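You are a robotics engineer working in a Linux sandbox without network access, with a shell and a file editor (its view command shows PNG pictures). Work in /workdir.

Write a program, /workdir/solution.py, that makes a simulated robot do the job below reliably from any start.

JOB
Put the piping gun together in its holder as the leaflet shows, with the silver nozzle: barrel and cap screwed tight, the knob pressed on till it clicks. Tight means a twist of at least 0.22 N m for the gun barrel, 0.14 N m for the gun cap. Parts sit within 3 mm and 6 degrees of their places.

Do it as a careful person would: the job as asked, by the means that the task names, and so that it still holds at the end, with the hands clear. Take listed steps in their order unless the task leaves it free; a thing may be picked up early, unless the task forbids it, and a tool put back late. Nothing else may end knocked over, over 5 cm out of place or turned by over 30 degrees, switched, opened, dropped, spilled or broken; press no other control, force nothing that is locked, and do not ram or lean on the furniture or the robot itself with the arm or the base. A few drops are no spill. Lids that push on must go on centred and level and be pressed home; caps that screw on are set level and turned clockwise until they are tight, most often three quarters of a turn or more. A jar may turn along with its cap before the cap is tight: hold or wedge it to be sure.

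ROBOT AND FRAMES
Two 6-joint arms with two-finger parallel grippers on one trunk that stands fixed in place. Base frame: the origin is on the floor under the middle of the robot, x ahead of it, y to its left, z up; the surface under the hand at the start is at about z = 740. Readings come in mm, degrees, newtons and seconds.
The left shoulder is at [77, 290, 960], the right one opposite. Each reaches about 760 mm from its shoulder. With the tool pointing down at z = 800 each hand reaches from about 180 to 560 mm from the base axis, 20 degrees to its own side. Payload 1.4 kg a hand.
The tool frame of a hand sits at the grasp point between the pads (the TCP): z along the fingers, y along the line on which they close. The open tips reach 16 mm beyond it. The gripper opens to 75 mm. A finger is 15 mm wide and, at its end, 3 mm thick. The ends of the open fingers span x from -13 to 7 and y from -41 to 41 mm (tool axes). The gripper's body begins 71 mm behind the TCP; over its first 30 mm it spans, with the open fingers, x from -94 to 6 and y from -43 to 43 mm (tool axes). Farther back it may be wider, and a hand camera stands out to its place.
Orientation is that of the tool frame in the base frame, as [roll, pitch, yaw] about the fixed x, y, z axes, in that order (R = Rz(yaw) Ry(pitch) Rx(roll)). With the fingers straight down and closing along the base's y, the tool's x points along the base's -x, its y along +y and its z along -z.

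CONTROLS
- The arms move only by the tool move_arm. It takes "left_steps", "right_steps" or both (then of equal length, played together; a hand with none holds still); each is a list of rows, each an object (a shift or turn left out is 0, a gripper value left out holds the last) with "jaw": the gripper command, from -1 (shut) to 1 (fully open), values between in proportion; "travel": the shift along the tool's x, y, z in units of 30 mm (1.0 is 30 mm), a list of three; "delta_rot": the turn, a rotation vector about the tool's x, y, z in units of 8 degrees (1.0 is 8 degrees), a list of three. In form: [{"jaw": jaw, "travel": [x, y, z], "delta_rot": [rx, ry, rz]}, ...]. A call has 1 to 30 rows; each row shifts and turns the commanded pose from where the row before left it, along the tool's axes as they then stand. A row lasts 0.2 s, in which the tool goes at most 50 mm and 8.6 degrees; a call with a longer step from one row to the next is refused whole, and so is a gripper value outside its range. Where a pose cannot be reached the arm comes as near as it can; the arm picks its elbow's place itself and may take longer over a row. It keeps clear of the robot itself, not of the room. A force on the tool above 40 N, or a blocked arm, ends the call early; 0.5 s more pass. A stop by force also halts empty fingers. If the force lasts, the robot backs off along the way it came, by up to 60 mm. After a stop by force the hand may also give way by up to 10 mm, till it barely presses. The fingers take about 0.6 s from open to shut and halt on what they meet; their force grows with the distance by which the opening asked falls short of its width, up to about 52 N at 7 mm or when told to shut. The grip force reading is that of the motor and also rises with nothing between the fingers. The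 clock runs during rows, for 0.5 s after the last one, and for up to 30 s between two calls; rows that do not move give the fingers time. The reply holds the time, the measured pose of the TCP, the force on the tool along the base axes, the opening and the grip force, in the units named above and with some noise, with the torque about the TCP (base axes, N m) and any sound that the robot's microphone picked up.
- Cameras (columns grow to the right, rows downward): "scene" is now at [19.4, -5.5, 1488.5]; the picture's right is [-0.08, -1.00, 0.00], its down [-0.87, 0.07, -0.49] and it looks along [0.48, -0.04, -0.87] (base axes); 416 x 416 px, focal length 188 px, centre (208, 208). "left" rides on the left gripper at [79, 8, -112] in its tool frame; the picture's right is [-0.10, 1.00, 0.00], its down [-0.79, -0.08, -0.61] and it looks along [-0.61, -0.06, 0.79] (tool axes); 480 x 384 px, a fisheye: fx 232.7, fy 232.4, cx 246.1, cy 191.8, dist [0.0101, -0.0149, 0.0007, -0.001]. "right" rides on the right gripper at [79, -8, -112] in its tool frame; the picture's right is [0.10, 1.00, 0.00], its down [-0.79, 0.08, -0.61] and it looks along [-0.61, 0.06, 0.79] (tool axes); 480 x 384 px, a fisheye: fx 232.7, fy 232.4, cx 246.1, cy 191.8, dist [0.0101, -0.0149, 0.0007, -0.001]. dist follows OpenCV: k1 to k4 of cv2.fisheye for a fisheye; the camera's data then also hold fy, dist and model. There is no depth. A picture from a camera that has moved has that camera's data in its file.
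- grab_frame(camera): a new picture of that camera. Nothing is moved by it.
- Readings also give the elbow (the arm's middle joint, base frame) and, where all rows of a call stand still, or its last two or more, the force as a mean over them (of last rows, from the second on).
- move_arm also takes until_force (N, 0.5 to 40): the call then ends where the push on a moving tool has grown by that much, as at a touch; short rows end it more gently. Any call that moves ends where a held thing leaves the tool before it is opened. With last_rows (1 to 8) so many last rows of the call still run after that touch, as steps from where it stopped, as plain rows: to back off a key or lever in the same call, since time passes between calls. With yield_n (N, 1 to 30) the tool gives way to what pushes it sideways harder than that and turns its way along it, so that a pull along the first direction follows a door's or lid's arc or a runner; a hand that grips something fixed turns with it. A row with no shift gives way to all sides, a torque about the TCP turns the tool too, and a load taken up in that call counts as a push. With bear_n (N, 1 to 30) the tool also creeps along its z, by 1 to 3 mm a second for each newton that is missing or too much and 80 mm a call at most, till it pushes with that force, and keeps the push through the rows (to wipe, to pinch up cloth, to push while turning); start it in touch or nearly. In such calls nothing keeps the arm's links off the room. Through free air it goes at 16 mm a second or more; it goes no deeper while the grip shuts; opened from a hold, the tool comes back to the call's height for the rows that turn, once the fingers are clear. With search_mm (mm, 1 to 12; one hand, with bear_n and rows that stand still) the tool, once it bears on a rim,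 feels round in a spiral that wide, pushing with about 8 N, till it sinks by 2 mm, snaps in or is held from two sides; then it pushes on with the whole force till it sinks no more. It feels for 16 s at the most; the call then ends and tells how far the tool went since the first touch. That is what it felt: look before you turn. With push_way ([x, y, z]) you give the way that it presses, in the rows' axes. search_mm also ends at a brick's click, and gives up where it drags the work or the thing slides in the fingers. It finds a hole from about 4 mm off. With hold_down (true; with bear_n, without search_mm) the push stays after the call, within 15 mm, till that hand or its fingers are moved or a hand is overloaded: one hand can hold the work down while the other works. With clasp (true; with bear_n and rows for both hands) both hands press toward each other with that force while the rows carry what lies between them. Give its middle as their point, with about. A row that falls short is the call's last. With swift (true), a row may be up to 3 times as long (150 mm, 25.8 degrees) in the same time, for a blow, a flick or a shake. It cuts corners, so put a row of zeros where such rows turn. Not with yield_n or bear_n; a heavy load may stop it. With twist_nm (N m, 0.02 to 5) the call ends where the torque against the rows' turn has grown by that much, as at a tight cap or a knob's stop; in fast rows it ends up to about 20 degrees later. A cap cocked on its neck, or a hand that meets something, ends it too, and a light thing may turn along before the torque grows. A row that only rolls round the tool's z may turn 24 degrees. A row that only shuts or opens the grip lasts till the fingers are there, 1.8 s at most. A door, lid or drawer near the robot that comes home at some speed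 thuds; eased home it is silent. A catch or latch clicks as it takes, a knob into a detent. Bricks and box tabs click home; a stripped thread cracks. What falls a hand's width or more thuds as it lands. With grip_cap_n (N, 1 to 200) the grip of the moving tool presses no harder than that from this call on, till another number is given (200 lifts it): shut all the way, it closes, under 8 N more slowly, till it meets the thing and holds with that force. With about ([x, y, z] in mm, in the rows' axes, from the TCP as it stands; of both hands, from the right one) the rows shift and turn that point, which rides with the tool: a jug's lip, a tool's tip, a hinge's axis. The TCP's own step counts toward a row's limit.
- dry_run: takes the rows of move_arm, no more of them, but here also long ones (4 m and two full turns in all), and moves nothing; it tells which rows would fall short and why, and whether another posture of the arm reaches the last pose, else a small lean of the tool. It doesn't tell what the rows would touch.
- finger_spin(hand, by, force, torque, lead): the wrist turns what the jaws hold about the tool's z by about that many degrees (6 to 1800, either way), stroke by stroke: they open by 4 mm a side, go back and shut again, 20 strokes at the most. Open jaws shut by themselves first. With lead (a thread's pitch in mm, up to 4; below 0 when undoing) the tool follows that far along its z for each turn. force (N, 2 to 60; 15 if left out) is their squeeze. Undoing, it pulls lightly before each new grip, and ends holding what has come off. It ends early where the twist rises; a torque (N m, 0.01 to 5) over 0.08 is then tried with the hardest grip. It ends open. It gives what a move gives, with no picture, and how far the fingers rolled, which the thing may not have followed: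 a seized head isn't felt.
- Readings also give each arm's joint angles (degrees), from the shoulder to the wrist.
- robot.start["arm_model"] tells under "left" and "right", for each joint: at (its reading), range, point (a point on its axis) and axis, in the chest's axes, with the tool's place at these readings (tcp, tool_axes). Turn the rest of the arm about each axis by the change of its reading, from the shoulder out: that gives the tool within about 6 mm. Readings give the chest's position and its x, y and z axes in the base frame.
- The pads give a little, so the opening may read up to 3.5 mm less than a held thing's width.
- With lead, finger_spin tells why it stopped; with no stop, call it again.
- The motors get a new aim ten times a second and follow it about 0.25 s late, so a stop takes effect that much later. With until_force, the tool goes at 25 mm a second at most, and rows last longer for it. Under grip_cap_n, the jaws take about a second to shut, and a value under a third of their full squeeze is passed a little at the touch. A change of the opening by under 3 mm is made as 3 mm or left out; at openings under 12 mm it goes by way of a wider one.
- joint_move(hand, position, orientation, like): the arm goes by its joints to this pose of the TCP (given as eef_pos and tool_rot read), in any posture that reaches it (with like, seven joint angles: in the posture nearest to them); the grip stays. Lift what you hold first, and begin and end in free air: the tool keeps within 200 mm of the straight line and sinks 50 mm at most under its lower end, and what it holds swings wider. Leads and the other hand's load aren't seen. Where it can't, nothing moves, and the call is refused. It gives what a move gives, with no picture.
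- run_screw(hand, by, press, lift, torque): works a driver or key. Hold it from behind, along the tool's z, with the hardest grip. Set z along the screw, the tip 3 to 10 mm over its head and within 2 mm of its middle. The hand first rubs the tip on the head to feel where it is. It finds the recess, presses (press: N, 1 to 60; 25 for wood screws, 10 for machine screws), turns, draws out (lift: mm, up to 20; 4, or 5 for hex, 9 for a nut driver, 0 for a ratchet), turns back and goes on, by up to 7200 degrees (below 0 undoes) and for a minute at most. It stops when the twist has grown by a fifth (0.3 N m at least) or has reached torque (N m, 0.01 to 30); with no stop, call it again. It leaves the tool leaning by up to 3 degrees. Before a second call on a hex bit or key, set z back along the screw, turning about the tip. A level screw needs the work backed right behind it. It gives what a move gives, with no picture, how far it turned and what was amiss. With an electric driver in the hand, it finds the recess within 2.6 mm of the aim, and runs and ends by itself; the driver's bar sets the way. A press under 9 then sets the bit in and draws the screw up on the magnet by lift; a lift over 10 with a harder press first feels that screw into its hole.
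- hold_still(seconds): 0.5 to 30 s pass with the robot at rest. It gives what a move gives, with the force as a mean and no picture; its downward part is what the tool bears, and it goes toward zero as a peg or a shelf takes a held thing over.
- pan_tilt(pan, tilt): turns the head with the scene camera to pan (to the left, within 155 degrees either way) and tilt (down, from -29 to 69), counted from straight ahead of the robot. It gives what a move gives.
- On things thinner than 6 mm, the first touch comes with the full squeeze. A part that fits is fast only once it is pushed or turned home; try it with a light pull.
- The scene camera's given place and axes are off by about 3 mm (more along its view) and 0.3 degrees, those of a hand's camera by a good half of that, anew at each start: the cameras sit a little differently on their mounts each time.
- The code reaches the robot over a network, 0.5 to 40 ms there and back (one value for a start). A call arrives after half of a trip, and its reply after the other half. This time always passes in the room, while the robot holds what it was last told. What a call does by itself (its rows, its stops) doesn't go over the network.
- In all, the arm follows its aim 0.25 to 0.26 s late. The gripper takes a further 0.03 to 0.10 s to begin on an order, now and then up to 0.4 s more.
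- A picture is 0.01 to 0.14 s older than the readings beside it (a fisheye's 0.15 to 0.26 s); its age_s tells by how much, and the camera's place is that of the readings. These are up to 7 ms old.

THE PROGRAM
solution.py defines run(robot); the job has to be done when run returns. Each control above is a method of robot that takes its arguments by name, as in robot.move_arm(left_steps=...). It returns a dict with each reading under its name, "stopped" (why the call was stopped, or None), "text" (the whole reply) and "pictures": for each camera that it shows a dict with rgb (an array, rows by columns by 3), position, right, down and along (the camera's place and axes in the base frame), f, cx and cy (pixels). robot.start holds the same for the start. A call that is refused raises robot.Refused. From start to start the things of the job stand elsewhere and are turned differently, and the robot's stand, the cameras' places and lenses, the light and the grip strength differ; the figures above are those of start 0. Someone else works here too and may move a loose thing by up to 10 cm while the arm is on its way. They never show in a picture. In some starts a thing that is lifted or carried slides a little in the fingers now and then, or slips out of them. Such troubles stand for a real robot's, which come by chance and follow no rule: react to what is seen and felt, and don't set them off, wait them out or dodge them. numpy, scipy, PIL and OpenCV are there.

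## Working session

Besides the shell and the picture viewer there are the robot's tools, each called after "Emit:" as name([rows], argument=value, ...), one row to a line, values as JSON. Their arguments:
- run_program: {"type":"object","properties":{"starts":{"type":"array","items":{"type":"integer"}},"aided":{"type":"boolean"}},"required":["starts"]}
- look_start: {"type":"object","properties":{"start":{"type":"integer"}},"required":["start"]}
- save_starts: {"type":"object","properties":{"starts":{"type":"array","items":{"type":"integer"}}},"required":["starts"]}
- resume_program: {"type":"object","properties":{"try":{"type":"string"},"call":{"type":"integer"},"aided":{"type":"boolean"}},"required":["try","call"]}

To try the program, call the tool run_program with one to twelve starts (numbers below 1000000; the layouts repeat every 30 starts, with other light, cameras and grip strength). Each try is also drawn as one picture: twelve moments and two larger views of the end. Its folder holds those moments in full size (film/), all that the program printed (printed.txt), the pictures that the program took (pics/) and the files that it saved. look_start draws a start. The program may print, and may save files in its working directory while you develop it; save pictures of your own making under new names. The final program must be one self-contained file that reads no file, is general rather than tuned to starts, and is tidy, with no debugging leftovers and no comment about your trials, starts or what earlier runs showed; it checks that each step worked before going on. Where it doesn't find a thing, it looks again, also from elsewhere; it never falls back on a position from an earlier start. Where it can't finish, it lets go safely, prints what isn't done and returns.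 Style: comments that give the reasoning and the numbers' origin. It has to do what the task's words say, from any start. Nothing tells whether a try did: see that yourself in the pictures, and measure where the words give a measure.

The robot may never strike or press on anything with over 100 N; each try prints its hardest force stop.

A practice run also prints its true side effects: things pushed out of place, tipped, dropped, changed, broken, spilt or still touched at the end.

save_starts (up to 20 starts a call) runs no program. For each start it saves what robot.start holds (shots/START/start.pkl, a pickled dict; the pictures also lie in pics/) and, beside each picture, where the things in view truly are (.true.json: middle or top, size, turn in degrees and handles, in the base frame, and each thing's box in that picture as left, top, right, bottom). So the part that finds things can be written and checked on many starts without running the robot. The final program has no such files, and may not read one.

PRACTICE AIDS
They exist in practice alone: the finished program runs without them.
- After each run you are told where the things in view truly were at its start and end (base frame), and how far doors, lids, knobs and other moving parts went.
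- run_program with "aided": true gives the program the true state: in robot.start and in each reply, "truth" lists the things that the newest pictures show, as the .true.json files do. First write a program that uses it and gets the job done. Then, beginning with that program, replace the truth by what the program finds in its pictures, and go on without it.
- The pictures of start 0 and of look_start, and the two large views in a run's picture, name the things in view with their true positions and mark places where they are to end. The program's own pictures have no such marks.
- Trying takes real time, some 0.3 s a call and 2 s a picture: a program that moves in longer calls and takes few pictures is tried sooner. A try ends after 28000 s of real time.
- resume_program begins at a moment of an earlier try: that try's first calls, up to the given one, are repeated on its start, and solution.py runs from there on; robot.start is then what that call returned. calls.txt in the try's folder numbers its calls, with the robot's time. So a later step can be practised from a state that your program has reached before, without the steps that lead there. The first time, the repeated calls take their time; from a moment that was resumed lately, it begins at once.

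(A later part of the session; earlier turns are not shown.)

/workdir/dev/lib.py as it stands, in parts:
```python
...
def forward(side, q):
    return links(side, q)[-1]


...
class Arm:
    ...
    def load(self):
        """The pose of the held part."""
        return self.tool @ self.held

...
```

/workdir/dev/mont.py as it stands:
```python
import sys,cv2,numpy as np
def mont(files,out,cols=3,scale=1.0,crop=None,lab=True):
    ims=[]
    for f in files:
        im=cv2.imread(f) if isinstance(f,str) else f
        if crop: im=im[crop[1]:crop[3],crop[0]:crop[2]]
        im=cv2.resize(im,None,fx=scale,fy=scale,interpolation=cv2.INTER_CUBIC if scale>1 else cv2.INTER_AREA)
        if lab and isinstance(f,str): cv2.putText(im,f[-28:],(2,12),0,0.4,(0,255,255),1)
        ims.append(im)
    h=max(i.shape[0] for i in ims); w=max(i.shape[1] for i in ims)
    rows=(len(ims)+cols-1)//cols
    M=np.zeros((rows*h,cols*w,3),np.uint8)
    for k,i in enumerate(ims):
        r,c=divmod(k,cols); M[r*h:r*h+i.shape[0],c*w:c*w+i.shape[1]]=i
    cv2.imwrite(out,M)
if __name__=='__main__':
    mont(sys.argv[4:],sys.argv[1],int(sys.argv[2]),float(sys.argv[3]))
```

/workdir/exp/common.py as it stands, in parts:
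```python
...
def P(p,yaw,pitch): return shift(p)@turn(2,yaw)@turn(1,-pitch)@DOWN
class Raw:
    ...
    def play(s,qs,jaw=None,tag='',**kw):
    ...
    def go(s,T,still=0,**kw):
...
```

```bash
cd /workdir && cat src/80_job.py dev/hooks.py exp/e6.py dev/fits.py dev/show.py; rm -f dev/ALL.pkl dev/V.pkl dev/V2.pkl dev/V3.pkl; df -h /workdir | tail -1
```

```text
# ---------------------------------------------------------------- the job

@dataclass
class Part:
    width: float         # between the pads
    hold: float          # z at which it is pinched
    pitches: tuple       # leans of the fingers against its axis, the best first
    entry: float         # its z over the table as it first meets the gun
    seat: float          # its z over the table when it is home
    squeeze: float       # N


# In the leaflet's order.
PARTS = {
    "collar": Part(49, 19.5, (20, 30, 10, 40, 0), 57.7, 48.7, 25),
    "nozzle": Part(39, 32, (20, 30, 10, 40, 0), 70.7, 21.6, 20),
    "barrel": Part(40, 62, (60, 55, 70, 80, -55, -50, 90, -60, -45), 70.7, 54.5, 40),
    "plunger": Part(12, 118, (35, 45, 25, 55, 15, 65), 144.5, 58.5, 40),
    "cap": Part(52, 12.5, (25, 35, 15, 45), 193, 130, 40),
    "sleeve": Part(23, 13, (25, 35, 15, 45), 193, 148, 25),
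    "knob": Part(34, 15, (25, 35, 15, 45), 193, 180, 50),
}
PARKED = np.array([-50., 0, 100, 70, 90, 0])     # out to the side, clear of the head's view


def grip(hold, pitch):
    """The tool's pose in a part's frame."""
    return shift(0, 0, hold) @ turn(1, -pitch) @ DOWN @ shift(-PINCH)


def spins(name):
    """Turns about its axis that leave a part looking the same."""
    return turn(2, np.arange(0, 360, 60 if name == "collar" else 10))


def opening(name):
    return min(75, PARTS[name].width + 22)


def world_doubt(pose, about, *deviations):
    """A covariance given in the base's axes about a point, in the thing's own frame."""
    A = adjoint(inverse(pose) @ shift(about))
    return A @ spread(*deviations) @ A.T


def grid(reach, step, first=X, second=Y):
    d = np.arange(-reach, reach + step / 2, step)
    return shift((d[:, None, None] * first + d[:, None] * second).reshape(-1, 3))


class Job:
    def __init__(self, robot):
        self.robot = robot
        self.arms = [Arm(robot, name) for name in SIDE]
        self.bench = Bench()
        self.places = self.bench.places
        self.done = []
        self.rng = np.random.default_rng(0)

    # ---- moving

    def travel(self, arm, goal, width=None):
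        """Takes an arm round all obstacles to a posture or a pose; the other one makes way first."""
        for other in self.arms:
            if other is not arm:
                self.park(other)
        self.move(arm, goal if goal.ndim == 1 else arm.model.angles(goal), width)

    def move(self, arm, goal, width=None):
        arm.anchor()
        arm.glide(self.bench.route(arm, goal, max(arm.width, width or 0)), width=width)

    def park(self, arm):
        if np.abs(arm.q - PARKED).max() > 3:
            self.move(arm, PARKED)

    # ---- seeing

    def overview(self):
        for arm in self.arms:
            self.park(arm)
        return Colours(Picture(self.robot.grab_frame(camera="scene")["pictures"]["scene"]))

    def first_survey(self):
        for arm in self.arms:                # nothing is known yet, but the way out is level and high
            arm.anchor()
            arm.glide([PARKED])
        self.robot.pan_tilt(pan=0, tilt=56)
        view = self.overview()
        top, covered = view.table_top()
        # Only the leaflets and the mill's body are over 130 mm across both ways.
        tall = cv2.morphologyEx(covered.astype(np.uint8), cv2.MORPH_OPEN, np.ones((33, 33)))
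        tall = ndimage.binary_dilation(tall, iterations=4) & covered
        self.bench.open_cells = top & ~tall
        view.keep_to(self.bench.open_cells)
        found = view.candidates("holder")
        if not found or found[0][0] < .7:
            raise Trouble("the holder is not in sight")
        holder = view.picture.fit("holder", found[0][1], spread(3, 3, .1, .01, .01, 6), {},
                                  reaches=(1.5,) * 3).pose
        self.places["holder"] = holder = shift(*holder[:2, 3], TABLE) @ turn(2, heading(holder[:3, 0]))
        for arm in self.arms:
            arm.model.allow_for(holder, spread(4, 4, 1, .2, .2, 1))
        self.sort_out(view)
        for name, pose in self.places.items():
            covered &= ~Picture.lookup(view.outline(name, pose, 9), view.cell_pixels)
        self.bench.map_clutter(ndimage.binary_opening(covered & ~tall, iterations=2), tall)

    def sort_out(self, view):
        for name in ("holder", *self.done):
            view.seen &= ~view.outline(name, self.places[name], 3)
        loose = [name for name in PARTS if name not in self.done]
        for name, found in view.assign(loose, self.places["holder"]).items():
            self.places[name] = found[0][1]

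    def viewpoints(self, arm, target, spot, count, tilt=0):
        """Tool poses with the target near a spot (mean, scatter) of the tool's frame."""
        azimuth = heading(target - SHOULDER * [1, arm.side, 1])
        yaw, pitch, roll = self.rng.uniform((-80, -5, -tilt), (80, 45, tilt), (count, 3)).T
        return (shift(target) @ turn(2, azimuth + yaw) @ turn(0, roll) @ turn(1, -pitch) @ DOWN
                @ shift(-np.add(spot[0], self.rng.uniform(-1, 1, (count, 3)) * spot[1])))

    def check_on_holder(self, arm, picture, others, search=False):
        """Corrects the arm's calibration, and with it the picture's pose, by the holder in it."""
        holder, start = self.places["holder"], None
        if search:
            a = np.arange(-13, 13.1)
            sweep = (turn(0, a)[:, None] @ turn(1, a)).reshape(-1, 4, 4)
            start = max((picture.best_of("holder", picture.pose @ turn(2, roll) @ sweep
                                         @ inverse(picture.pose) @ holder, others)
                         for roll in (-6, -3, 0, 3, 6)), key=lambda item: item[0])[1]
        A = adjoint(inverse(holder) @ picture.pose)
        fit = picture.fit("holder", holder, 4 * A @ arm.model.camera_doubt(arm.q) @ A.T, others, start,
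                          (6, 4, 3, 2, 2, 1.5) if search else (4, 3, 2, 1.5))
        if fit.score < .45:
            return False
        A = adjoint(inverse(fit.pose) @ picture.pose)
        arm.model.learn(arm.q, holder @ inverse(fit.pose) @ picture.pose, A.T @ fit.information @ A)
        picture.pose = arm.model.camera(arm.q)[0]
        return True

    def calibrate(self, arm):
        """Looks at the holder from six sides, each the one that the arm is least sure of."""
        target, good = carry(self.places["holder"], 35 * Z), 0
        for _ in range(12):
            spot = ((5, 0, 150), (10, 10, 20)) if good == 0 else ((15, 0, 135), (30, 55, 45))
            tools = self.viewpoints(arm, target, spot, 80, tilt=20 * (good > 0))
            cost = self.bench.costs(arm, tools, 0, 75, least=45 if good < 2 else 25)
            postures = arm.model.angles(tools)
            for k in np.flatnonzero(cost < np.inf) if good else ():
                cost[k] = .3 * cost[k] - np.log(np.linalg.det(arm.model.camera_doubt(postures[k])))
            if cost.min() == np.inf:
                continue
            self.travel(arm, postures[cost.argmin()], 75)
            good += self.check_on_holder(arm, arm.look(), self.places, search=True)
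            if good == 6:
                return
        raise Trouble(f"the {arm.name} hand's camera does not make out the holder")

    def find_on_table(self, picture, name, reach):
        """Fits a loose part near its last known place."""
        guess = self.places[name]
        middle = middle_of(name, guess)
        lying = abs(guess[2, 2]) < .7
        turns = range(-12, 13, 4) if lying else range(-30, 30, 6) if name == "collar" else (0,)
        start = max((picture.best_of(name, grid(reach, 2) @ shift(middle) @ turn(2, a)
                                     @ shift(-middle) @ guess, self.places)
                     for a in (turns if reach > 10 else (0,))), key=lambda item: item[0])[1]
        doubt = world_doubt(start, middle_of(name, start), 5, 5, .7, .3, .3, 8)
        return picture.fit(name, start, doubt, self.places, reaches=(4, 3, 2, 2, 1.5))

    def inspect(self, name):
        """Measures a loose part from close by."""
        target = middle_of(name, self.places[name])
        options = []
        for arm in self.arms:
            tools = self.viewpoints(arm, target, ((15, 0, 85 + .6 * length_of(name)), (5, 5, 15)), 60)
            cost = self.bench.costs(arm, tools, 0, 75, least=20)
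            sight = np.linspace(carry(tools, arm.model.mount[:3, 3]), target, 12)
            gap = np.min([d for n, d in self.bench.distances(sight).items()
                          if n not in (name, "table")], (0, 1))
            cost += 4 * ramp(gap, 35, 0) + norm(target - SHOULDER * [1, arm.side, 1]) / 100
            options.append((cost.min(), arm, tools[cost.argmin()]))
        cost, arm, tool = min(options, key=lambda item: item[0])
        if cost == np.inf:
            raise Trouble(f"no hand can get a look at the {name}")
        self.travel(arm, tool, 75)
        picture = arm.look()
        fit = self.find_on_table(picture, name, 22)
        if fit.score < .4:
            raise Trouble(f"the {name} is not where it was seen")
        if name == "barrel":
            is_reversed = picture.barrel_reversed(fit.pose, self.places)
            if is_reversed is None:
                raise Trouble("the barrel's ends cannot be told apart")
            if is_reversed:
                fit = picture.fit(name, fit.pose @ END_FOR_END, spread(1, 1, 1, .5, .5, .5), self.places)
        self.places[name] = fit.pose

    def measure_load(self, arm, picture):
        """Updates the held part's pose in the hand."""
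        name, lens = arm.holds, arm.model.lens()
        tool = picture.pose @ inverse(lens)
        A = adjoint(inverse(arm.held) @ shift(PINCH))
        fit = picture.fit(name, tool @ arm.held, A @ spread(1, 1.5, 1, 1.5, 2, 1.5) @ A.T, {})
        arm.held = inverse(tool) @ fit.pose
        return fit

    # ---- picking

    def home(self, name, z=None):
        return self.places["holder"] @ shift(0, 0, PARTS[name].seat if z is None else z)

    def place_costs(self, arm, name, held):
        """Tool poses that hold the part at its entry, and what it costs to put it home from each."""
        part = PARTS[name]
        lowest = 49 if name == "nozzle" else part.seat
        tools = self.home(name, lowest) @ spins(name) @ inverse(held)
        return tools, self.bench.costs(arm, tools, part.entry + 20 - lowest, part.width + 12,
                                       ("holder", name, *self.done))

    def pick_costs(self, arm, name, pitch):
        pose = self.places[name]
        if abs(pose[2, 2]) < .7:             # lying: the fingers close level, or nearly
            level = pose @ turn(2, heading(pose[2, :2]))
            poses = level @ turn(2, np.array([0, -12, 12, 180, 168, 192]))
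        else:
            poses = pose @ spins(name)
        tools = poses @ grip(PARTS[name].hold, pitch)
        return tools, (self.bench.costs(arm, tools, 45, opening(name), (name, "table"))
                       + 3 * np.abs(tools[:, 2, 1]))

    def choose_grip(self, name):
        options = []
        for arm in self.arms:
            for rank, pitch in enumerate(PARTS[name].pitches):
                tools, cost = self.pick_costs(arm, name, pitch)
                if cost.min() < np.inf:
                    place = self.place_costs(arm, name, inverse(grip(PARTS[name].hold, pitch)))[1]
                    options.append((cost.min() + place.min() + .25 * rank, arm, tools[cost.argmin()]))
        cost, arm, tool = min(options, key=lambda item: item[0], default=(np.inf, None, None))
        if cost == np.inf:
            raise Trouble(f"no grip takes the {name} to the holder")
        return arm, tool

    def pick(self, arm, name, tool):
        part, before = PARTS[name], self.places[name]
        self.travel(arm, shift(0, 0, 45) @ tool, opening(name))
        fit = self.find_on_table(arm.look(), name, 6)
        if fit.score < .4:
            raise Trouble(f"the {name} has gone")
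        self.places[name] = fit.pose
        tool = shift(middle_of(name, fit.pose) - middle_of(name, before)) @ tool
        arm.slide(shift(0, 0, 25) @ tool)
        arm.slide(shift(0, 0, 3) @ tool, speed=10)
        arm.settle(tool, within=.7, height=1)
        arm.play([arm.aim] * 6, 0, grip_cap_n=part.squeeze)
        held = inverse(arm.tool) @ self.places.pop(name)
        arm.holds, arm.held = name, shift(-Y * carry(held, Z * part.hold)[1]) @ held
        arm.slide(shift(0, 0, 45) @ arm.tool)
        if abs(arm.width - part.width) > 5:
            raise Trouble(f"the {name} is not held right")
        self.measure_load(arm, arm.look())

    # ---- placing

    def tool_for(self, arm, goal):
        """The tool's pose that puts the held part's axis on the goal's, with the least turn."""
        spin = heading((inverse(goal) @ arm.load)[:3, 0])
        if arm.holds == "collar":
            spin -= wrap(spin, 60)
        return goal @ turn(2, spin) @ inverse(arm.held)

    def line_up(self, arm, name):
        part = PARTS[name]
        tools, cost = self.place_costs(arm, name, arm.held)
        if cost.min() == np.inf:
            raise Trouble(f"the {name} cannot be brought home as it is held")
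        tool = tools[cost.argmin()]
        self.travel(arm, shift(0, 0, TABLE + part.entry + 20 - (tool @ arm.held)[2, 3]) @ tool)
        for gap in (10, 5):
            arm.settle(self.tool_for(arm, self.home(name, part.entry + gap)), arm.held[:3, 3], .8, 2, 3)
            picture = arm.look()
            self.check_on_holder(arm, picture, {**self.places, name: arm.load})
            self.measure_load(arm, picture)
        arm.settle(self.tool_for(arm, self.home(name, part.entry + 3)), arm.held[:3, 3], .4)

    def height(self, arm):
        return arm.load[2, 3] - TABLE

    def lower(self, arm, to, step=2.5):
        """Lets the held part down along the gun's axis until it is there or something stops it."""
        tool, stuck = self.tool_for(arm, self.home(arm.holds, 0)), 0
        while self.height(arm) > to + .5 and stuck < 3:
            before = self.height(arm)
            arm.nudge(shift(0, 0, max(to - .5, before - step)) @ tool)
            stuck = stuck + 1 if self.height(arm) > before - .3 else 0
        return self.height(arm)

    def let_go(self, arm, rise):
        name = arm.holds
        arm.nudge(arm.tool)
        arm.aim_known and arm.play([arm.q] * 2)
        self.places[name], arm.holds = arm.load, None
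        arm.play([arm.aim] * 5, np.linspace(arm.width + 3, PARTS[name].width + 14, 5), grip_cap_n=200)
        arm.slide(shift(0, 0, rise) @ arm.tool)


# ======== dev hooks
import pickle,time,os
np.set_printoptions(precision=2,suppress=True,linewidth=220)
LOG=[];CUR={'n':0,'t':0,'arm':None,'truth':None}
TRUE=dict(collar='gun collar',nozzle='round nozzle',barrel='gun barrel',plunger='gun plunger',cap='gun cap',sleeve='dose sleeve',knob='gun knob')
def say(*a): print('[%d %.0f]'%(CUR['n'],CUR['t']),*[('%.2f'%x if isinstance(x,float) else x) for x in a],flush=True)
class Spy:
    def __init__(s,r): s._r=r;s.start=r.start;s.Refused=r.Refused
    def __getattr__(s,k):
        f=getattr(s._r,k)
        def g(**kw):
            r=f(**kw);CUR['n']+=1;CUR['t']=r.get('t',CUR['t'])
            if k=='grab_frame':CUR['truth']=r.get('truth');CUR['pic']=r['pictures'][kw['camera']]
            x={a:b for a,b in r.items() if not a.startswith(('left_','right_','chest','head','right joints','left joints')) and a not in('t','text','pictures','truth','stopped','taken')}
            if x or r.get('stopped'):say('!!',k,r.get('stopped'),x)
            elif k=='move_arm' and not r['text'].startswith('t:'):say('!! text',r['text'].split('\nt:')[0][:300])
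            return r
        return g
def truth_of(name):
    t=CUR['truth'];t=t['things'] if isinstance(t,dict) and 'things' in t else t
    for x in t or ():
        if x['name']==TRUE.get(name):return '%s yaw %s tilt %s'%(x['centre'],x['yaw'],x['tilt'])
    return ''
_fit=Picture.fit
def fit(s,name,guess,doubt,others,*a,**k):
    f=_fit(s,name,guess,doubt,others,*a,**k)
    if s.dist is not None:
        d=amounts(inverse(guess)@f.pose)
        say('  fit',name,f.score,'d',d,'mid',middle_of(name,f.pose).round(1),'tilt %.1f'%angle_between(f.pose[:3,2],Z),truth_of(name))
        im=draw(s,[(name,f.pose)],others,2,200);cv2.putText(im,'%d %s %.2f'%(CUR['n'],name,f.score),(4,16),0,.55,(0,255,255),1);cv2.imwrite('f%04d_%s.jpg'%(CUR['n'],name),im)
        LOG.append(dict(kind='fit',n=CUR['n'],name=name,guess=guess,doubt=doubt,others=dict(others),pose=f.pose,score=f.score,cam=s.pose,pic=CUR['pic'],usable=np.packbits(s.usable)))
    return f
Picture.fit=fit
_play=Arm.play
def play(s,aims,width=None,**k):
    try:_play(s,aims,width,**k)
    finally:
        T=s.load if s.holds else s.tool@shift(PINCH);H=CUR.get('job') and CUR['job'].places.get('holder')
        LOG.append(dict(kind='move',n=CUR['n'],t=CUR['t'],arm=s.name,q=s.q,aim=s.aim,tool=s.tool,holds=s.holds,held=s.held,F=s.reading('contact_force'),M=s.reading('wrist_torque'),w=s.width))
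        if H is not None and H is not False and s.holds and norm((inverse(H)@T)[:2,3])<15:
            L=inverse(H)@T;e=s.effort(T[:3,3]*0+s.held[:3,3])
            say('   .',s.holds,L[:3,3].round(1),'tilt',np.degrees(L[:2,2]).round(1),'spin %.1f'%heading(L[:3,0]),'eff',e[:3].round(1),e[3:].round(2),'F',s.reading('contact_force'),'Mz',s.reading('wrist_torque')[2],'w',s.width,s.reading('grip_force'))
Arm.play=play
def traced(cls,names):
    for n in names:
        if hasattr(cls,n):
            def mk(f,n):
                def g(s,*a,**k):
                    say('>',n,*[x.name if isinstance(x,Arm) else x for x in a if isinstance(x,(str,Arm,int,float))])
                    try:return f(s,*a,**k)
                    except Trouble as e:say('<',n,'TROUBLE',e);raise
                return g
            setattr(cls,n,mk(getattr(cls,n),n))
traced(Job,'first_survey survey calibrate inspect choose_grip pick line_up lower let_go screw press verify regrip set_down'.split())
_init=Job.__init__
def init(s,r):_init(s,r);CUR['job']=s
Job.__init__=init
_run=run
def run(robot):
    t0=time.process_time()
    try:_run(Spy(robot))
    finally:
        say('cpu',time.process_time()-t0);j=CUR['job']
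        pickle.dump(dict(log=LOG,bench=j.bench.__dict__,models=[a.model.__dict__ for a in j.arms]),open('log.pkl','wb'))
def run(robot):
    j=Job(robot);j.first_survey()
    for a in j.arms:j.calibrate(a);say(a.model.state)
    for name in('collar','nozzle','barrel'):
        j.inspect(name);arm,tool=j.choose_grip(name);say(arm.name,'pitch',angle_between(tool[:3,2],-j.places[name][:3,2]),arm.model.angles(tool))
        j.pick(arm,name,tool);j.line_up(arm,name);z=j.lower(arm,49 if name=='nozzle' else PARTS[name].seat-2)
        j.let_go(arm,60);j.places[name]=j.home(name) if name!='barrel' else j.places[name];j.done.append(name)
        p=arm.look();p.fit(name,j.places[name],spread(1,1,2,1,1,3),j.places)
import sys,glob;sys.path.insert(0,'/workdir')
from mont import mont
d=sys.argv[1];lo=int(sys.argv[2]) if len(sys.argv)>2 else 0;hi=int(sys.argv[3]) if len(sys.argv)>3 else 9999;skip=sys.argv[4] if len(sys.argv)>4 else '@'
F=[f for f in sorted(glob.glob(f'/workdir/runs/{d}/f0*.jpg')+glob.glob(f'/workdir/runs/{d}/f1*.jpg')) if lo<=int(f.split('/')[-1][1:5])<=hi and skip not in f]
print(len(F));mont(F[:20],'/workdir/v/a.png',min(5,len(F)),scale=.9)
def draw(pic,items,others={},scale=3,box=None,gamma=.75):
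    im=(255*(np.clip(pic.rgb[...,::-1],0,255)/255)**gamma).astype('u1');im=cv2.resize(im,None,fx=scale,fy=scale,interpolation=cv2.INTER_CUBIC);U=[np.zeros((0,2))]
    for (name,T),col in zip(items,[(0,255,0),(0,255,255),(255,0,0),(0,0,255)]*5):
        P=pic.in_sight(name,T,others)[0];uv=(pic.pixels(carry(T,P))+.5)*scale-.5;U.append(uv)
        for u in uv:cv2.circle(im,tuple(np.round(u*16).astype(int)),10,col,-1,cv2.LINE_AA,4)
    if box:
        U=np.vstack(U);c=((U.min(0)+U.max(0))/2 if len(U) else np.array([240,100])*scale).astype(int);b=int(box*scale);im=cv2.copyMakeBorder(im,b,b,b,b,0);im=im[c[1]+b//2:c[1]+b//2+b,c[0]+b//2:c[0]+b//2+b]
    return im
/dev/vda        252G  1.7G   80G   3% /
```

View /workdir/v/a.png

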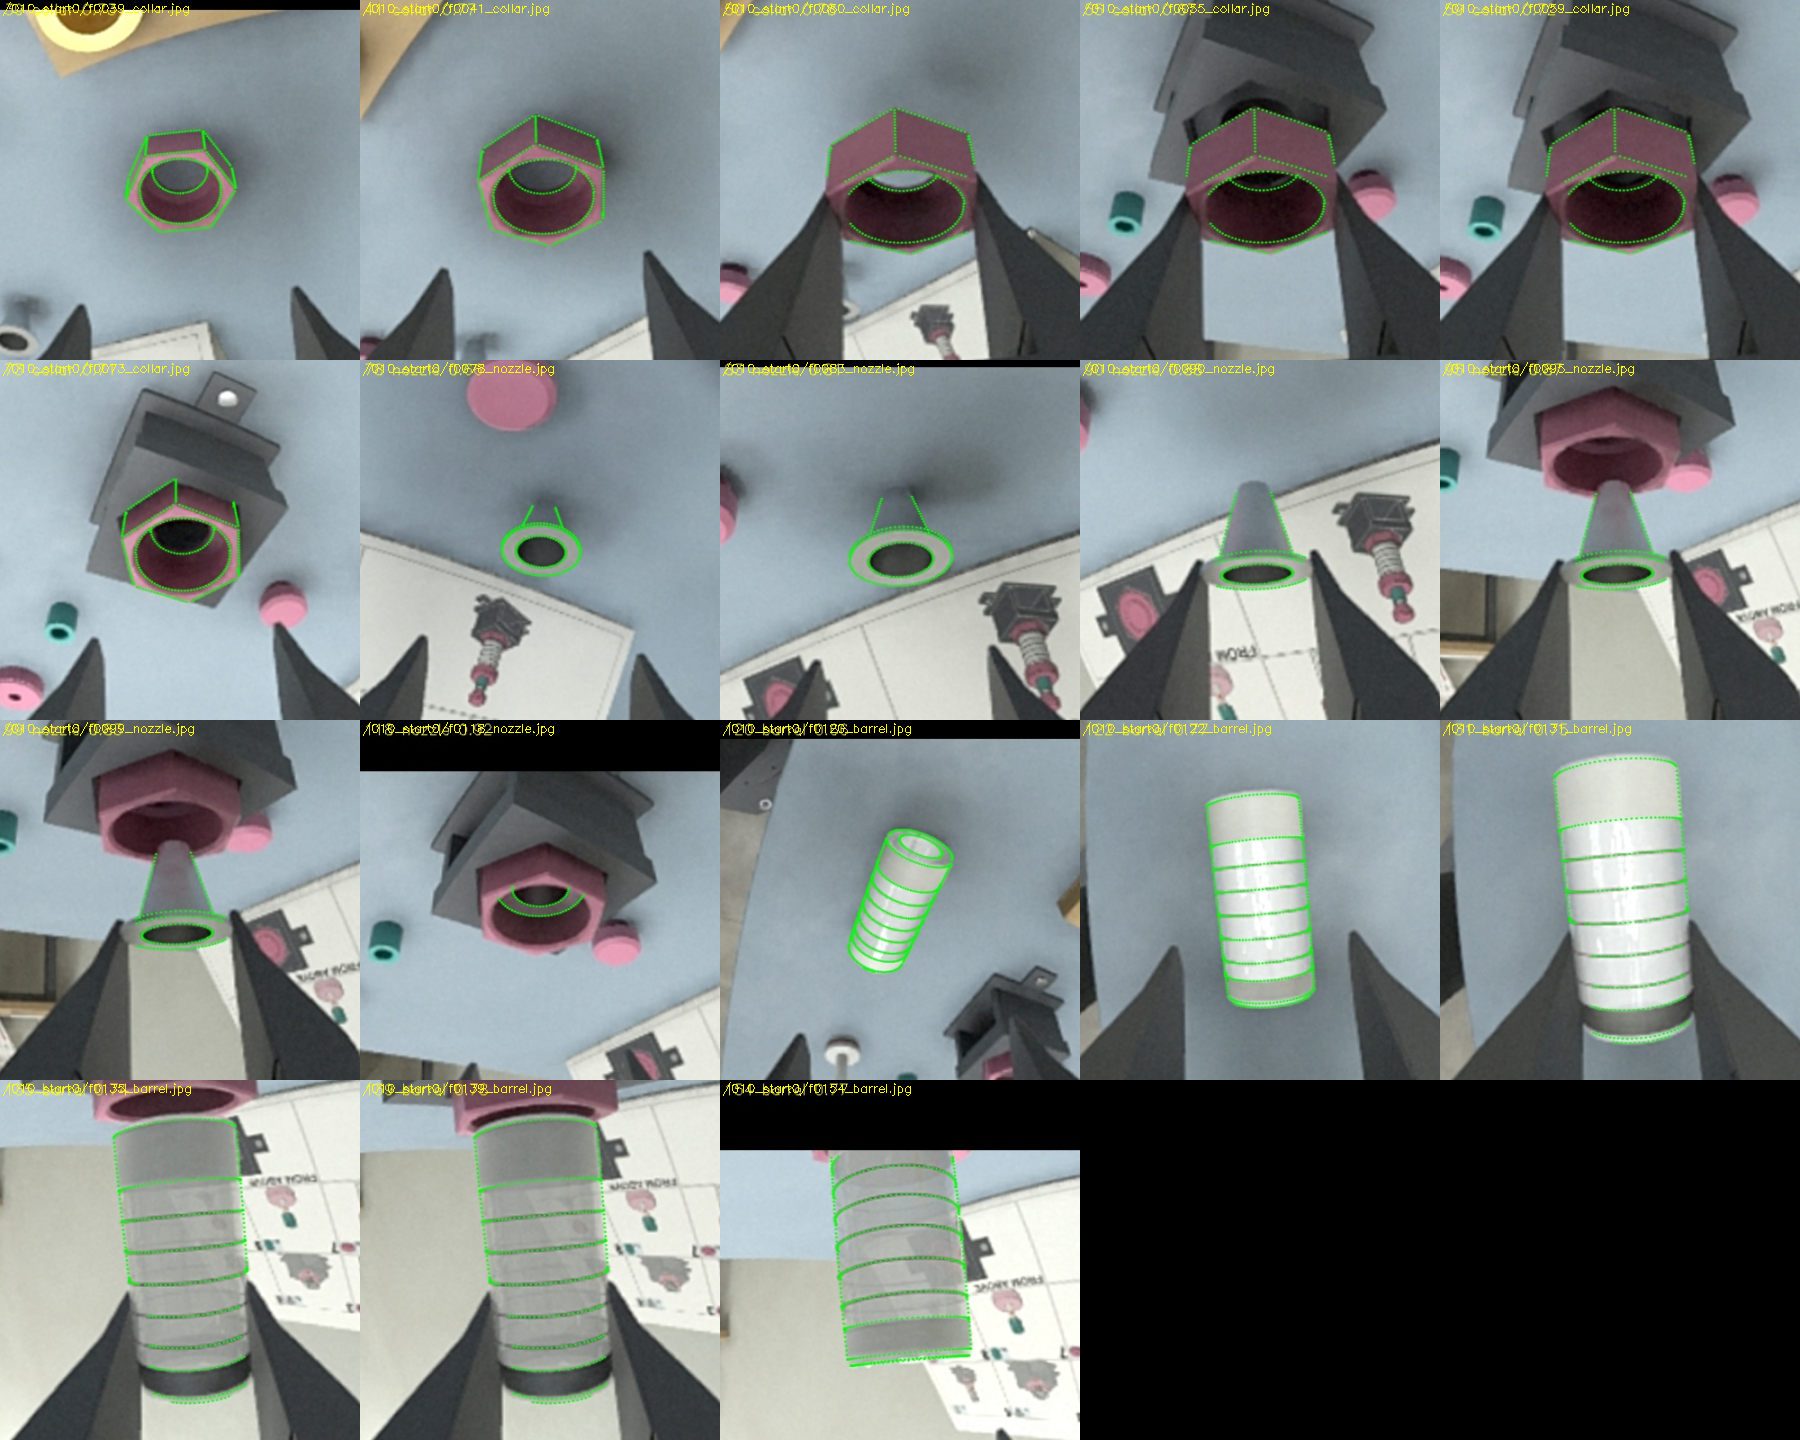

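```bash
cd /workdir && ls runs; ls runs/010_start0 | head -20; cat shots/0/pics/000_scene.true.json | python -c "
import json,sys
t=json.load(sys.stdin)
for x in (t['things'] if isinstance(t,dict) else t): print(x)
print([k for k in t] if isinstance(t,dict) else '')" | cut -c1-330; cat exp/common.py
```

```text
002_start1
004_start0
005_start0
006_start0
006_start10
006_start22
006_start3
007_start0
008_start0
009_start30
009_start31
009_start32
009_start33
009_start34
009_start35
009_start36
009_start37
009_start38
009_start39
009_start40
009_start41
010_start0
calls.txt
f0008_holder.jpg
f0010_holder.jpg
f0013_holder.jpg
f0016_holder.jpg
f0019_holder.jpg
f0021_holder.jpg
f0024_holder.jpg
f0026_holder.jpg
f0029_holder.jpg
f0031_holder.jpg
f0033_holder.jpg
f0035_holder.jpg
f0039_collar.jpg
f0041_collar.jpg
f0050_collar.jpg
f0055_collar.jpg
f0055_holder.jpg
f0059_collar.jpg
f0059_holder.jpg
{'name': 'gun collar', 'centre': [531.0, 153.0, 752.0], 'size': [49.0, 57.0, 24.0], 'yaw': -13.0, 'tilt': 0, 'foot_top_z': [740.0, 764.0], 'box': [163, 186, 167, 196]}
{'name': 'round nozzle', 'centre': [599.0, 1.0, 757.0], 'size': [39.0, 39.0, 34.0], 'yaw': -54.0, 'tilt': 0, 'foot_top_z': [740.0, 774.0], 'box': [194, 171, 202, 180]}
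{'name': 'gun plunger', 'centre': [312.0, -96.0, 807.0], 'size': [34.0, 34.0, 135.0], 'yaw': -128.0, 'tilt': 0, 'foot_top_z': [740.0, 875.0], 'box': [221, 216, 230, 235]}
{'name': 'dose sleeve', 'centre': [398.0, -134.0, 751.0], 'size': [23.0, 23.0, 22.0], 'yaw': -141.0, 'tilt': 0, 'foot_top_z': [740.0, 762.0], 'box': [229, 208, 234, 215]}
{'name': 'gun barrel', 'centre': [290.0, 85.0, 760.0], 'size': [40.0, 40.0, 90.0], 'yaw': -85.0, 'tilt': 90, 'foot_top_z': [740.0, 780.0], 'box': [170, 231, 193, 245]}
{'name': 'gun cap', 'centre': [374.0, -243.0, 749.0], 'size': [52.0, 52.0, 18.0], 'yaw': 12.0, 'tilt': 0, 'foot_top_z': [740.0, 758.0], 'box': [252, 210, 263, 221]}
{'name': 'gun knob', 'centre': [538.0, -53.0, 752.0], 'size': [34.0, 34.0, 23.0], 'yaw': -97.0, 'tilt': 0, 'foot_top_z': [740.0, 763.0], 'box': [207, 183, 214, 190]}
{'name': 'star nozzle', 'centre': [425.0, 154.0, 762.0], 'size': [39.0, 39.0, 34.0], 'yaw': -90.0, 'tilt': 0, 'foot_top_z': [745.0, 779.0], 'box': [160, 204, 168, 212]}
{'name': 'nozzle block', 'centre': [425.0, 190.0, 750.0], 'size': [130.0, 56.0, 21.0], 'yaw': -90.0, 'tilt': 0, 'foot_top_z': [740.0, 761.0], 'box': [142, 204, 173, 219]}
{'name': 'mill crank', 'centre': [340.0, 490.0, 749.0], 'size': [78.0, 18.0, 60.0], 'yaw': 0.0, 'tilt': 90, 'foot_top_z': [740.0, 758.0], 'box': [74, 226, 94, 245]}
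['time_s', 'things']

import pickle
np.set_printoptions(precision=2,suppress=True,linewidth=200)
def pose_of(r,h): return frame(Rotation.from_euler('xyz',r[h+'_tool_rot'],degrees=True).as_matrix(),r[h+'_eef_pos'])
def P(p,yaw,pitch): return shift(p)@turn(2,yaw)@turn(1,-pitch)@DOWN
class Raw:
    def __init__(s,robot,h):
        s.robot=robot;s.h=h;s.s=SIDE[h];s.r=robot.start;s.aim=s.q;s.log=[]
    @property
    def q(s): return joint_angles(s.s,pose_of(s.r,s.h))
    def play(s,qs,jaw=None,tag='',**kw):
        Ts=forward(s.s,np.vstack([s.aim,qs]));rows=[]
        for a,b in zip(Ts,Ts[1:]):
            x=amounts(inverse(a)@b);rows.append(dict(travel=list(x[:3]/30),delta_rot=list(x[3:]/8)))
        if jaw is not None:rows[0]['jaw']=jaw
        q0=s.q
        for k in range(0,len(rows),30): s.r=s.robot.move_arm(**{s.h+'_steps':rows[k:k+30]},**kw)
        s.aim=np.array(qs[-1]);r=s.r
        s.log.append(dict(tag=tag,q0=q0,aim=s.aim,q=s.q,F=r[s.h+'_contact_force'],M=r[s.h+'_wrist_torque'],t=r['t'],stopped=r['stopped'],text=r['text']))
    def go(s,T,still=0,**kw):
        q1=joint_angles(s.s,T) if np.ndim(T)==2 else T
        n=1
        while True:
            qs=s.aim+(q1-s.aim)*np.arange(n+1)[:,None]/n;Ts=forward(s.s,qs);d=np.array([amounts(inverse(a)@b) for a,b in zip(Ts,Ts[1:])])
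            if norm(d[:,:3]).max()<40 and norm(d[:,3:]).max()<8:break
            n+=1
        s.play(list(qs[1:])+[q1]*still,**kw)
```

```bash
cd /workdir && cat > dev/steps.py <<'E'
import sys,pickle;sys.path.insert(0,'/workdir/dev')
from lib import *
np.set_printoptions(precision=2,suppress=True,linewidth=220)
L=pickle.load(open(f'/workdir/runs/{sys.argv[1]}/log.pkl','rb'))['log'];lo,hi=int(sys.argv[2]),int(sys.argv[3])
M=[m for m in L if m['kind']=='move'];last={}
for m in M:
    p=last.get(m['arm'])
    if p and lo<=m['n']<=hi: print(m['n'],'%.1f'%m['t'],'daim',m['aim']-p['aim'],'dq',m['q']-p['q'],'lag',m['aim']-m['q'])
    last[m['arm']]=m
E
python dev/steps.py 010_start0 42 62;python dev/steps.py 010_start0 92 112
```

```text
42 118.9 daim [ 0.19  1.64  1.81 -3.45  0.55  0.47] dq [-0.02  1.83  1.54 -3.38  0.21  0.15] lag [ 0.01  0.07  0.7  -0.48  0.21  0.15]
43 120.5 daim [ 0.27  2.16  1.37 -3.54 -0.34 -0.44] dq [ 0.03  2.    1.65 -3.64  0.    0.  ] lag [ 0.25  0.23  0.42 -0.38 -0.13 -0.29]
44 121.4 daim [ 0.    0.19  0.27 -0.6   0.    0.  ] dq [ 0.03  0.13  0.54 -0.87  0.   -0.13] lag [ 0.23  0.29  0.15 -0.11 -0.13 -0.16]
45 122.4 daim [ 0.    0.   -0.63  0.56  0.    0.  ] dq [ 0.01  0.   -0.01  0.17 -0.02 -0.01] lag [ 0.22  0.29 -0.47  0.27 -0.11 -0.15]
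46 123.3 daim [ 0.    0.   -0.26  0.1   0.    0.  ] dq [ 0.    0.12 -0.81  0.57  0.    0.  ] lag [ 0.22  0.17  0.08 -0.2  -0.11 -0.15]
47 124.3 daim [ 0.   -0.59  0.68 -0.47  0.    0.  ] dq [ 0.    0.    0.2  -0.22  0.   -0.01] lag [ 0.22 -0.42  0.57 -0.45 -0.11 -0.14]
48 127.2 daim [0. 0. 0. 0. 0. 0.] dq [ 0.   -0.1   0.67 -0.48 -0.08 -0.11] lag [ 0.22 -0.32 -0.11  0.03 -0.03 -0.03]
49 128.8 daim [-0.18 -4.35 -3.32  7.61 -0.05 -0.17] dq [ 0.   -4.08 -2.91  7.48 -0.04 -0.05] lag [ 0.04 -0.58 -0.52  0.15 -0.04 -0.15]
51 131.5 daim [21.46 -4.42  1.72  4.15  1.51  4.46] dq [21.15 -5.22  1.    4.27  1.3   3.93] lag [0.36 0.23 0.21 0.04 0.18 0.39]
52 132.5 daim [ 0.12  0.55  1.1  -2.29 -0.47  0.15] dq [ 0.05  0.61  1.22 -2.13 -0.13  0.16] lag [ 0.44  0.17  0.09 -0.12 -0.16  0.38]
53 133.4 daim [ 0.08 -0.59 -0.42  0.    0.    0.  ] dq [ 0.14  0.   -0.45  0.23 -0.07  0.07] lag [ 0.38 -0.42  0.11 -0.35 -0.09  0.31]
54 134.4 daim [-0.61 -0.13  0.42 -0.17  0.39  0.  ] dq [ 0.   -0.    0.09 -0.1   0.23  0.05] lag [-0.24 -0.55  0.44 -0.42  0.07  0.26]
56 135.5 daim [-0.05 -0.28  1.87 -1.91 -0.63 -0.77] dq [-0.03 -0.12  1.91 -1.85 -0.03 -0.18] lag [-0.26 -0.71  0.41 -0.47 -0.53 -0.32]
57 136.5 daim [-0.05  1.09 -1.18  0.93 -0.33  0.  ] dq [-0.1   0.01 -0.43  0.52 -0.7  -0.03] lag [-0.21  0.37 -0.34 -0.06 -0.15 -0.29]
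58 137.4 daim [ 0.43  0.08 -0.13 -0.35  0.72  0.  ] dq [ 0.    0.23 -0.26 -0.28  0.2  -0.03] lag [ 0.23  0.21 -0.21 -0.13  0.37 -0.26]
60 138.5 daim [ 0.   -0.44  0.62 -0.28  0.    0.  ] dq [ 0.    0.04  0.   -0.01  0.02 -0.09] lag [ 0.23 -0.27  0.41 -0.41  0.34 -0.17]
61 139.5 daim [ 0.    0.    0.19 -0.07  0.    0.  ] dq [ 0.    0.    0.16 -0.1   0.    0.  ] lag [ 0.23 -0.27  0.44 -0.38  0.34 -0.17]
62 140.4 daim [ 0.    0.75  0.25 -0.35  0.    0.  ] dq [ 0.05  0.14  0.69 -0.82  0.22  0.  ] lag [ 0.18  0.35  0.    0.08  0.13 -0.17]
92 197.1 daim [ 0.28  1.73  0.95 -2.    0.56  0.53] dq [ 0.51  0.78  1.06 -1.87  0.37  0.19] lag [ 0.27  0.35  0.08 -0.24  0.02  0.19]
93 198.0 daim [-0.67  0.06 -0.42 -0.06 -0.39  0.  ] dq [-0.11  0.25 -0.28  0.08 -0.11  0.1 ] lag [-0.29  0.16 -0.06 -0.39 -0.26  0.09]
94 199.0 daim [-0.12 -0.65  0.42 -0.15  0.    0.  ] dq [-0.24  0.   -0.1  -0.26 -0.07  0.  ] lag [-0.17 -0.49  0.46 -0.28 -0.19  0.09]
96 200.1 daim [ 0.51  1.09  1.05 -1.03  0.54  0.  ] dq [ 0.02  0.41  0.85 -0.56  0.13 -0.  ] lag [ 0.32  0.19  0.66 -0.75  0.22  0.09]
97 201.0 daim [ 0.15 -0.59 -0.98 -0.32  0.    0.  ] dq [ 0.13 -0.   -0.52 -0.32  0.37  0.03] lag [ 0.33 -0.4   0.2  -0.75 -0.15  0.06]
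98 202.0 daim [ 0.   -0.11  0.42  0.   -0.39  0.  ] dq [ 0.   -0.02  0.05 -0.24 -0.32  0.01] lag [ 0.33 -0.49  0.57 -0.51 -0.22  0.06]
100 203.1 daim [ 0.04 -0.04  0.9  -0.32 -0.1   0.  ] dq [ 0.14 -0.11  1.38 -0.67 -0.01  0.  ] lag [ 0.23 -0.42  0.08 -0.15 -0.31  0.06]
101 204.1 daim [-0.51  0.93 -1.09  0.86 -0.1   0.  ] dq [-0.13  0.33 -1.14  1.13 -0.26  0.  ] lag [-0.15  0.18  0.14 -0.42 -0.14  0.06]
102 205.0 daim [ 0.   -0.59  0.42 -0.6   0.51  0.  ] dq [ 0.   -0.06  0.06 -0.12  0.37  0.  ] lag [-0.15 -0.35  0.5  -0.89 -0.    0.06]
103 206.0 daim [ 0.   -0.06  0.29 -0.47 -0.39  0.  ] dq [ 0.   -0.06  0.27 -0.6   0.    0.  ] lag [-0.15 -0.35  0.52 -0.76 -0.39  0.06]
104 206.9 daim [ 0.    0.    0.    1.07 -0.19  0.  ] dq [ 0.    0.    0.03  0.56 -0.21  0.  ] lag [-0.15 -0.35  0.49 -0.26 -0.38  0.06]
105 207.9 daim [ 0.    0.    0.   -0.43  0.    0.  ] dq [ 0.    0.01 -0.07  0.18  0.   -0.  ] lag [-0.15 -0.36  0.56 -0.87 -0.38  0.06]
106 208.8 daim [ 0.    0.    0.06 -0.61  0.    0.  ] dq [ 0.   -0.02  0.19 -0.86  0.    0.  ] lag [-0.15 -0.34  0.42 -0.62 -0.38  0.06]
107 209.8 daim [ 0.    0.95  0.09 -0.27  0.    0.  ] dq [-0.02  0.46  0.25 -0.45 -0.19  0.  ] lag [-0.13  0.15  0.26 -0.44 -0.19  0.06]
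108 210.7 daim [ 0.    0.47  0.2  -0.66  0.53  0.  ] dq [ 0.    0.48  0.19 -1.    0.31  0.  ] lag [-0.13  0.15  0.28 -0.09  0.04  0.06]
109 211.7 daim [ 0.34  0.33  0.26 -0.32 -0.39  0.  ] dq [ 0.01  0.22  0.33 -0.35 -0.01  0.1 ] lag [ 0.19  0.26  0.21 -0.05 -0.34 -0.05]
110 212.6 daim [ 0.    0.35  0.17 -0.59 -0.14  0.  ] dq [ 0.    0.34  0.11 -0.23 -0.19  0.  ] lag [ 0.19  0.28  0.27 -0.42 -0.29 -0.05]
111 213.6 daim [ 0.    0.34  0.29 -0.81  0.    0.  ] dq [ 0.    0.62  0.06 -0.29  0.01  0.02] lag [ 0.19 -0.01  0.5  -0.93 -0.3  -0.07]
112 214.6 daim [ 0.03  0.58  0.59 -1.46  0.    0.  ] dq [ 0.    0.38  0.89 -2.14 -0.14 -0.11] lag [ 0.23  0.18  0.2  -0.25 -0.16  0.04]
```

```bash
cd /workdir && cat > exp/e7.py <<'E'
def run(robot):
    a=Raw(robot,'left');b=Raw(robot,'right');b.go(np.array([-50.,0,100,70,90,0]))
    a.go(P((430,0,960),-20,25),still=2);q0=a.aim.copy()
    sg=np.array([1,1,1,-1,1,1.])
    for k in list(range(1,31))+list(range(29,-1,-1)):a.play([q0+sg*.1*k],tag='ramp')
    rng=np.random.default_rng(0)
    def hold():a.play([a.aim]*5,tag='hold')
    for k in range(12):
        q=q0+rng.uniform(-.6,.6,6);a.play([q],tag='step');hold()
    for k in range(14):
        q=q0+rng.uniform(-.6,.6,6);a.play([q+sg*w for w in (1.2,1.2,-.9,-.9,.7,.7,-.5,-.5,.3,-.3,0)],tag='dither1')
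    for k in range(14):
        q=q0+rng.uniform(-.6,.6,6);a.play([q+sg*w for w in (1.2,-1.1,1,-.9,.8,-.7,.6,-.5,.3,0)],tag='dither2')
    for k in range(14):
        q=q0+rng.uniform(-.6,.6,6);a.play([q-sg*w for w in (2,2,1.5,1,.5,0)],tag='approach')
    for k in range(14):
        q=q0+rng.uniform(-.6,.6,6);a.play([q-sg*w for w in (2,2,2,0)],tag='jump')
    pickle.dump(a.log,open('log.pkl','wb'))
E
cat src/10_geometry.py src/20_kinematics.py exp/common.py exp/e7.py > solution.py; python -c "import solution"
```

```text
(no output)
```

Emit:
run_program(starts=[0], aided=true)

```text
start 0: the program ran to its end; ended at 196 s after 142 calls; force stops 0; side effects: none; picture: runs/011_start0/film.png
truly, at the start (base frame, mm): gun collar middle [531.0, 153.0, 752.0], turned -13.0 degrees; round nozzle middle [599.0, 1.0, 757.0], turned -54.0 degrees; gun plunger middle [312.0, -96.0, 807.0], turned -128.0 degrees; dose sleeve middle [398.0, -134.0, 751.0], turned -141.0 degrees; gun barrel middle [290.0, 85.0, 760.0], turned -85.0 degrees; gun cap middle [374.0, -243.0, 749.0], turned 12.0 degrees; gun knob middle [538.0, -53.0, 752.0], turned -97.0 degrees; star nozzle middle [425.0, 154.0, 762.0], turned -90.0 degrees; nozzle block middle [425.0, 190.0, 750.0], turned -90.0 degrees; mill crank middle [340.0, 490.0, 749.0], turned 0.0 degrees
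truly, at the end (base frame, mm): gun collar middle [531.0, 153.0, 752.0], turned -13.0 degrees; round nozzle middle [599.0, 1.0, 757.0], turned -54.0 degrees; gun plunger middle [312.0, -96.0, 807.0], turned -128.0 degrees; dose sleeve middle [398.0, -134.0, 751.0], turned -141.0 degrees; gun barrel middle [290.0, 85.0, 760.0], turned -85.0 degrees; gun cap middle [374.0, -243.0, 749.0], turned 12.0 degrees; gun knob middle [538.0, -53.0, 752.0], turned -97.0 degrees; star nozzle middle [425.0, 154.0, 762.0], turned -90.0 degrees; nozzle block middle [425.0, 190.0, 750.0], turned -90.0 degrees; leaflet middle [766.0, -77.0, 873.0], turned -88.0 degrees
```

```bash
cd /workdir && cat dev/plot.py && cat > dev/t7.py <<'E'
import sys,pickle;sys.path.insert(0,'/workdir/dev')
from lib import *
from plot import plot,grid as G
np.set_printoptions(precision=2,suppress=True,linewidth=220)
L=pickle.load(open('/workdir/runs/011_start0/log.pkl','rb'))
for tag in 'step hold dither1 dither2 approach jump'.split():
    M=[m for m in L if m['tag']==tag];E=np.array([m['aim']-m['q'] for m in M])
    X_=np.array([forward(1,m['aim'])[:3,3]-forward(1,m['q'])[:3,3] for m in M])
    print(tag,'mean',E.mean(0),'std',E.std(0),'xyz',X_.mean(0),X_.std(0))
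M=[m for m in L if m['tag']=='ramp'];A=np.array([m['aim'] for m in M]);Q=np.array([m['q'] for m in M])
for j in range(6):print(j,(A-Q)[:,j].round(2))
E
python dev/t7.py
```

```text
import cv2,numpy as np
def plot(series,w=300,h=300,title='',line=False):
    im=np.full((h,w,3),255,'u1');A=np.vstack([np.c_[s[0],s[1]] for s in series]);lo,hi=A.min(0),A.max(0);d=(hi-lo)*.06+1e-9;lo,hi=lo-d,hi+d
    f=lambda x,y:(int((x-lo[0])/(hi[0]-lo[0])*w),int(h-(y-lo[1])/(hi[1]-lo[1])*h))
    cv2.line(im,f(0,lo[1]),f(0,hi[1]),(200,)*3);cv2.line(im,f(lo[0],0),f(hi[0],0),(200,)*3)
    for s,c in zip(series,[(255,0,0),(0,0,255),(0,150,0),(0,0,0),(200,0,200),(0,160,200)]*9):
        pts=[f(x,y) for x,y in zip(*s)]
        for p in pts:cv2.circle(im,p,2,c,-1)
        if line:cv2.polylines(im,[np.array(pts)],False,c)
    cv2.putText(im,'%s x %.2f..%.2f y %.2f..%.2f'%(title,lo[0],hi[0],lo[1],hi[1]),(2,12),0,.38,(0,0,0));cv2.rectangle(im,(0,0),(w-1,h-1),0);return im
def grid(ims,cols,out='/workdir/v/a.png'):
    ims=list(ims)
    while len(ims)%cols:ims.append(ims[0]*0)
    cv2.imwrite(out,np.vstack([np.hstack(ims[i:i+cols]) for i in range(0,len(ims),cols)]))
step mean [-0.03 -0.06 -0.09  0.06 -0.1   0.05] std [0.16 0.27 0.35 0.23 0.17 0.19] xyz [ 0.01 -0.13  0.94] [1.1  1.25 2.93]
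hold mean [-0.03 -0.07 -0.07  0.04 -0.12  0.04] std [0.1  0.25 0.32 0.19 0.14 0.19] xyz [-0.01 -0.11  0.86] [0.85 1.09 2.68]
dither1 mean [-0.02 -0.05 -0.03  0.03  0.03  0.01] std [0.08 0.21 0.35 0.27 0.07 0.1 ] xyz [0.16 0.17 0.51] [0.61 0.55 1.45]
dither2 mean [ 0.   -0.15  0.01  0.07 -0.03 -0.  ] std [0.07 0.2  0.34 0.23 0.06 0.08] xyz [-0.3   0.14  1.04] [0.62 0.65 1.48]
approach mean [ 0.06  0.32  0.1  -0.03  0.16  0.18] std [0.1  0.12 0.24 0.21 0.14 0.14] xyz [-0.25  0.03 -3.03] [0.43 0.68 1.29]
jump mean [ 0.09  0.29  0.5  -0.16  0.07  0.11] std [0.14 0.19 0.34 0.35 0.17 0.14] xyz [-1.25  0.31 -4.82] [0.8  0.76 1.04]
0 [ 0.23  0.28  0.13  0.17  0.22  0.15  0.09  0.19  0.03  0.14  0.13  0.26  0.25  0.21  0.25  0.15  0.19  0.06  0.09  0.06  0.05  0.09  0.11  0.15  0.14  0.16  0.21  0.22  0.07  0.11  0.06 -0.02 -0.05 -0.05 -0.14 -0.23
 -0.26 -0.35 -0.16 -0.26 -0.18 -0.18 -0.22 -0.24 -0.23 -0.16 -0.18 -0.23 -0.33 -0.32 -0.33 -0.34 -0.31 -0.36 -0.17 -0.27 -0.21 -0.22 -0.28 -0.34]
1 [ 0.38  0.24  0.41  0.57  0.55  0.46  0.65  0.68  0.58  0.76  0.75  0.25  0.28  0.27  0.4   0.44  0.58  0.67  0.72  0.82  0.56  0.56  0.61  0.64  0.46  0.45  0.57  0.66  0.77  0.87  0.77  0.42  0.44  0.18 -0.01  0.08
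 -0.15 -0.19 -0.36 -0.35 -0.24 -0.33 -0.52 -0.56 -0.64 -0.4  -0.43 -0.44 -0.48 -0.32 -0.4  -0.43 -0.61 -0.78 -0.2  -0.35 -0.43 -0.51 -0.76 -0.72]
2 [-0.44 -0.33 -0.4  -0.63 -0.55 -0.37 -0.43 -0.79 -0.75 -0.77 -0.69 -0.05  0.1   0.04 -0.02  0.07 -0.38 -0.52 -0.61 -0.83 -0.26 -0.48 -0.45 -0.56 -0.36 -0.32 -0.38 -0.58 -0.67 -0.71 -0.77 -0.6  -0.39  0.15  0.11 -0.25
 -0.05  0.02  0.02 -0.12 -0.45 -0.48 -0.05  0.14  0.16 -0.25 -0.2  -0.26 -0.07 -0.1  -0.23 -0.27 -0.05  0.46 -0.22 -0.33 -0.45 -0.35  0.31  0.21]
3 [ 0.32  0.13  0.23  0.38  0.33  0.13  0.33  0.53  0.3   0.36  0.38 -0.19 -0.26 -0.11 -0.1  -0.14  0.15  0.2   0.33  0.54  0.1   0.31  0.32  0.39 -0.01 -0.05  0.1   0.17  0.25  0.32  0.38  0.24  0.13 -0.12 -0.11  0.06
 -0.13 -0.26 -0.26 -0.26  0.28  0.21 -0.14 -0.28 -0.39  0.23  0.1   0.08 -0.08  0.11  0.16  0.16 -0.08 -0.51  0.34  0.42  0.41  0.31 -0.21 -0.33]
4 [ 0.24  0.05  0.1   0.17  0.33  0.14  0.25  0.32 -0.07  0.09  0.15  0.28  0.38  0.42  0.2   0.27  0.38  0.18  0.26  0.35  0.12  0.23  0.3   0.42  0.13  0.24  0.32  0.11  0.19  0.36  0.28  0.17  0.08  0.04 -0.12 -0.22
 -0.34 -0.44 -0.16 -0.35 -0.23 -0.32 -0.43 -0.54 -0.53 -0.35 -0.45 -0.54 -0.67 -0.53 -0.51 -0.57 -0.63 -0.71 -0.24 -0.26 -0.36 -0.43 -0.55 -0.57]
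5 [-0.12 -0.03  0.04  0.09  0.22  0.22  0.31  0.37 -0.01  0.12  0.12  0.26  0.35  0.32  0.18  0.19  0.21  0.26  0.3   0.37  0.24  0.27  0.29  0.33  0.06  0.07  0.23  0.22  0.28  0.33  0.28  0.16  0.07 -0.01 -0.12 -0.22
 -0.26 -0.35 -0.38 -0.49 -0.17 -0.1  -0.24 -0.25 -0.17 -0.3  -0.42 -0.48 -0.56 -0.22 -0.34 -0.35 -0.44 -0.49 -0.2  -0.22 -0.18 -0.2  -0.36 -0.34]
```

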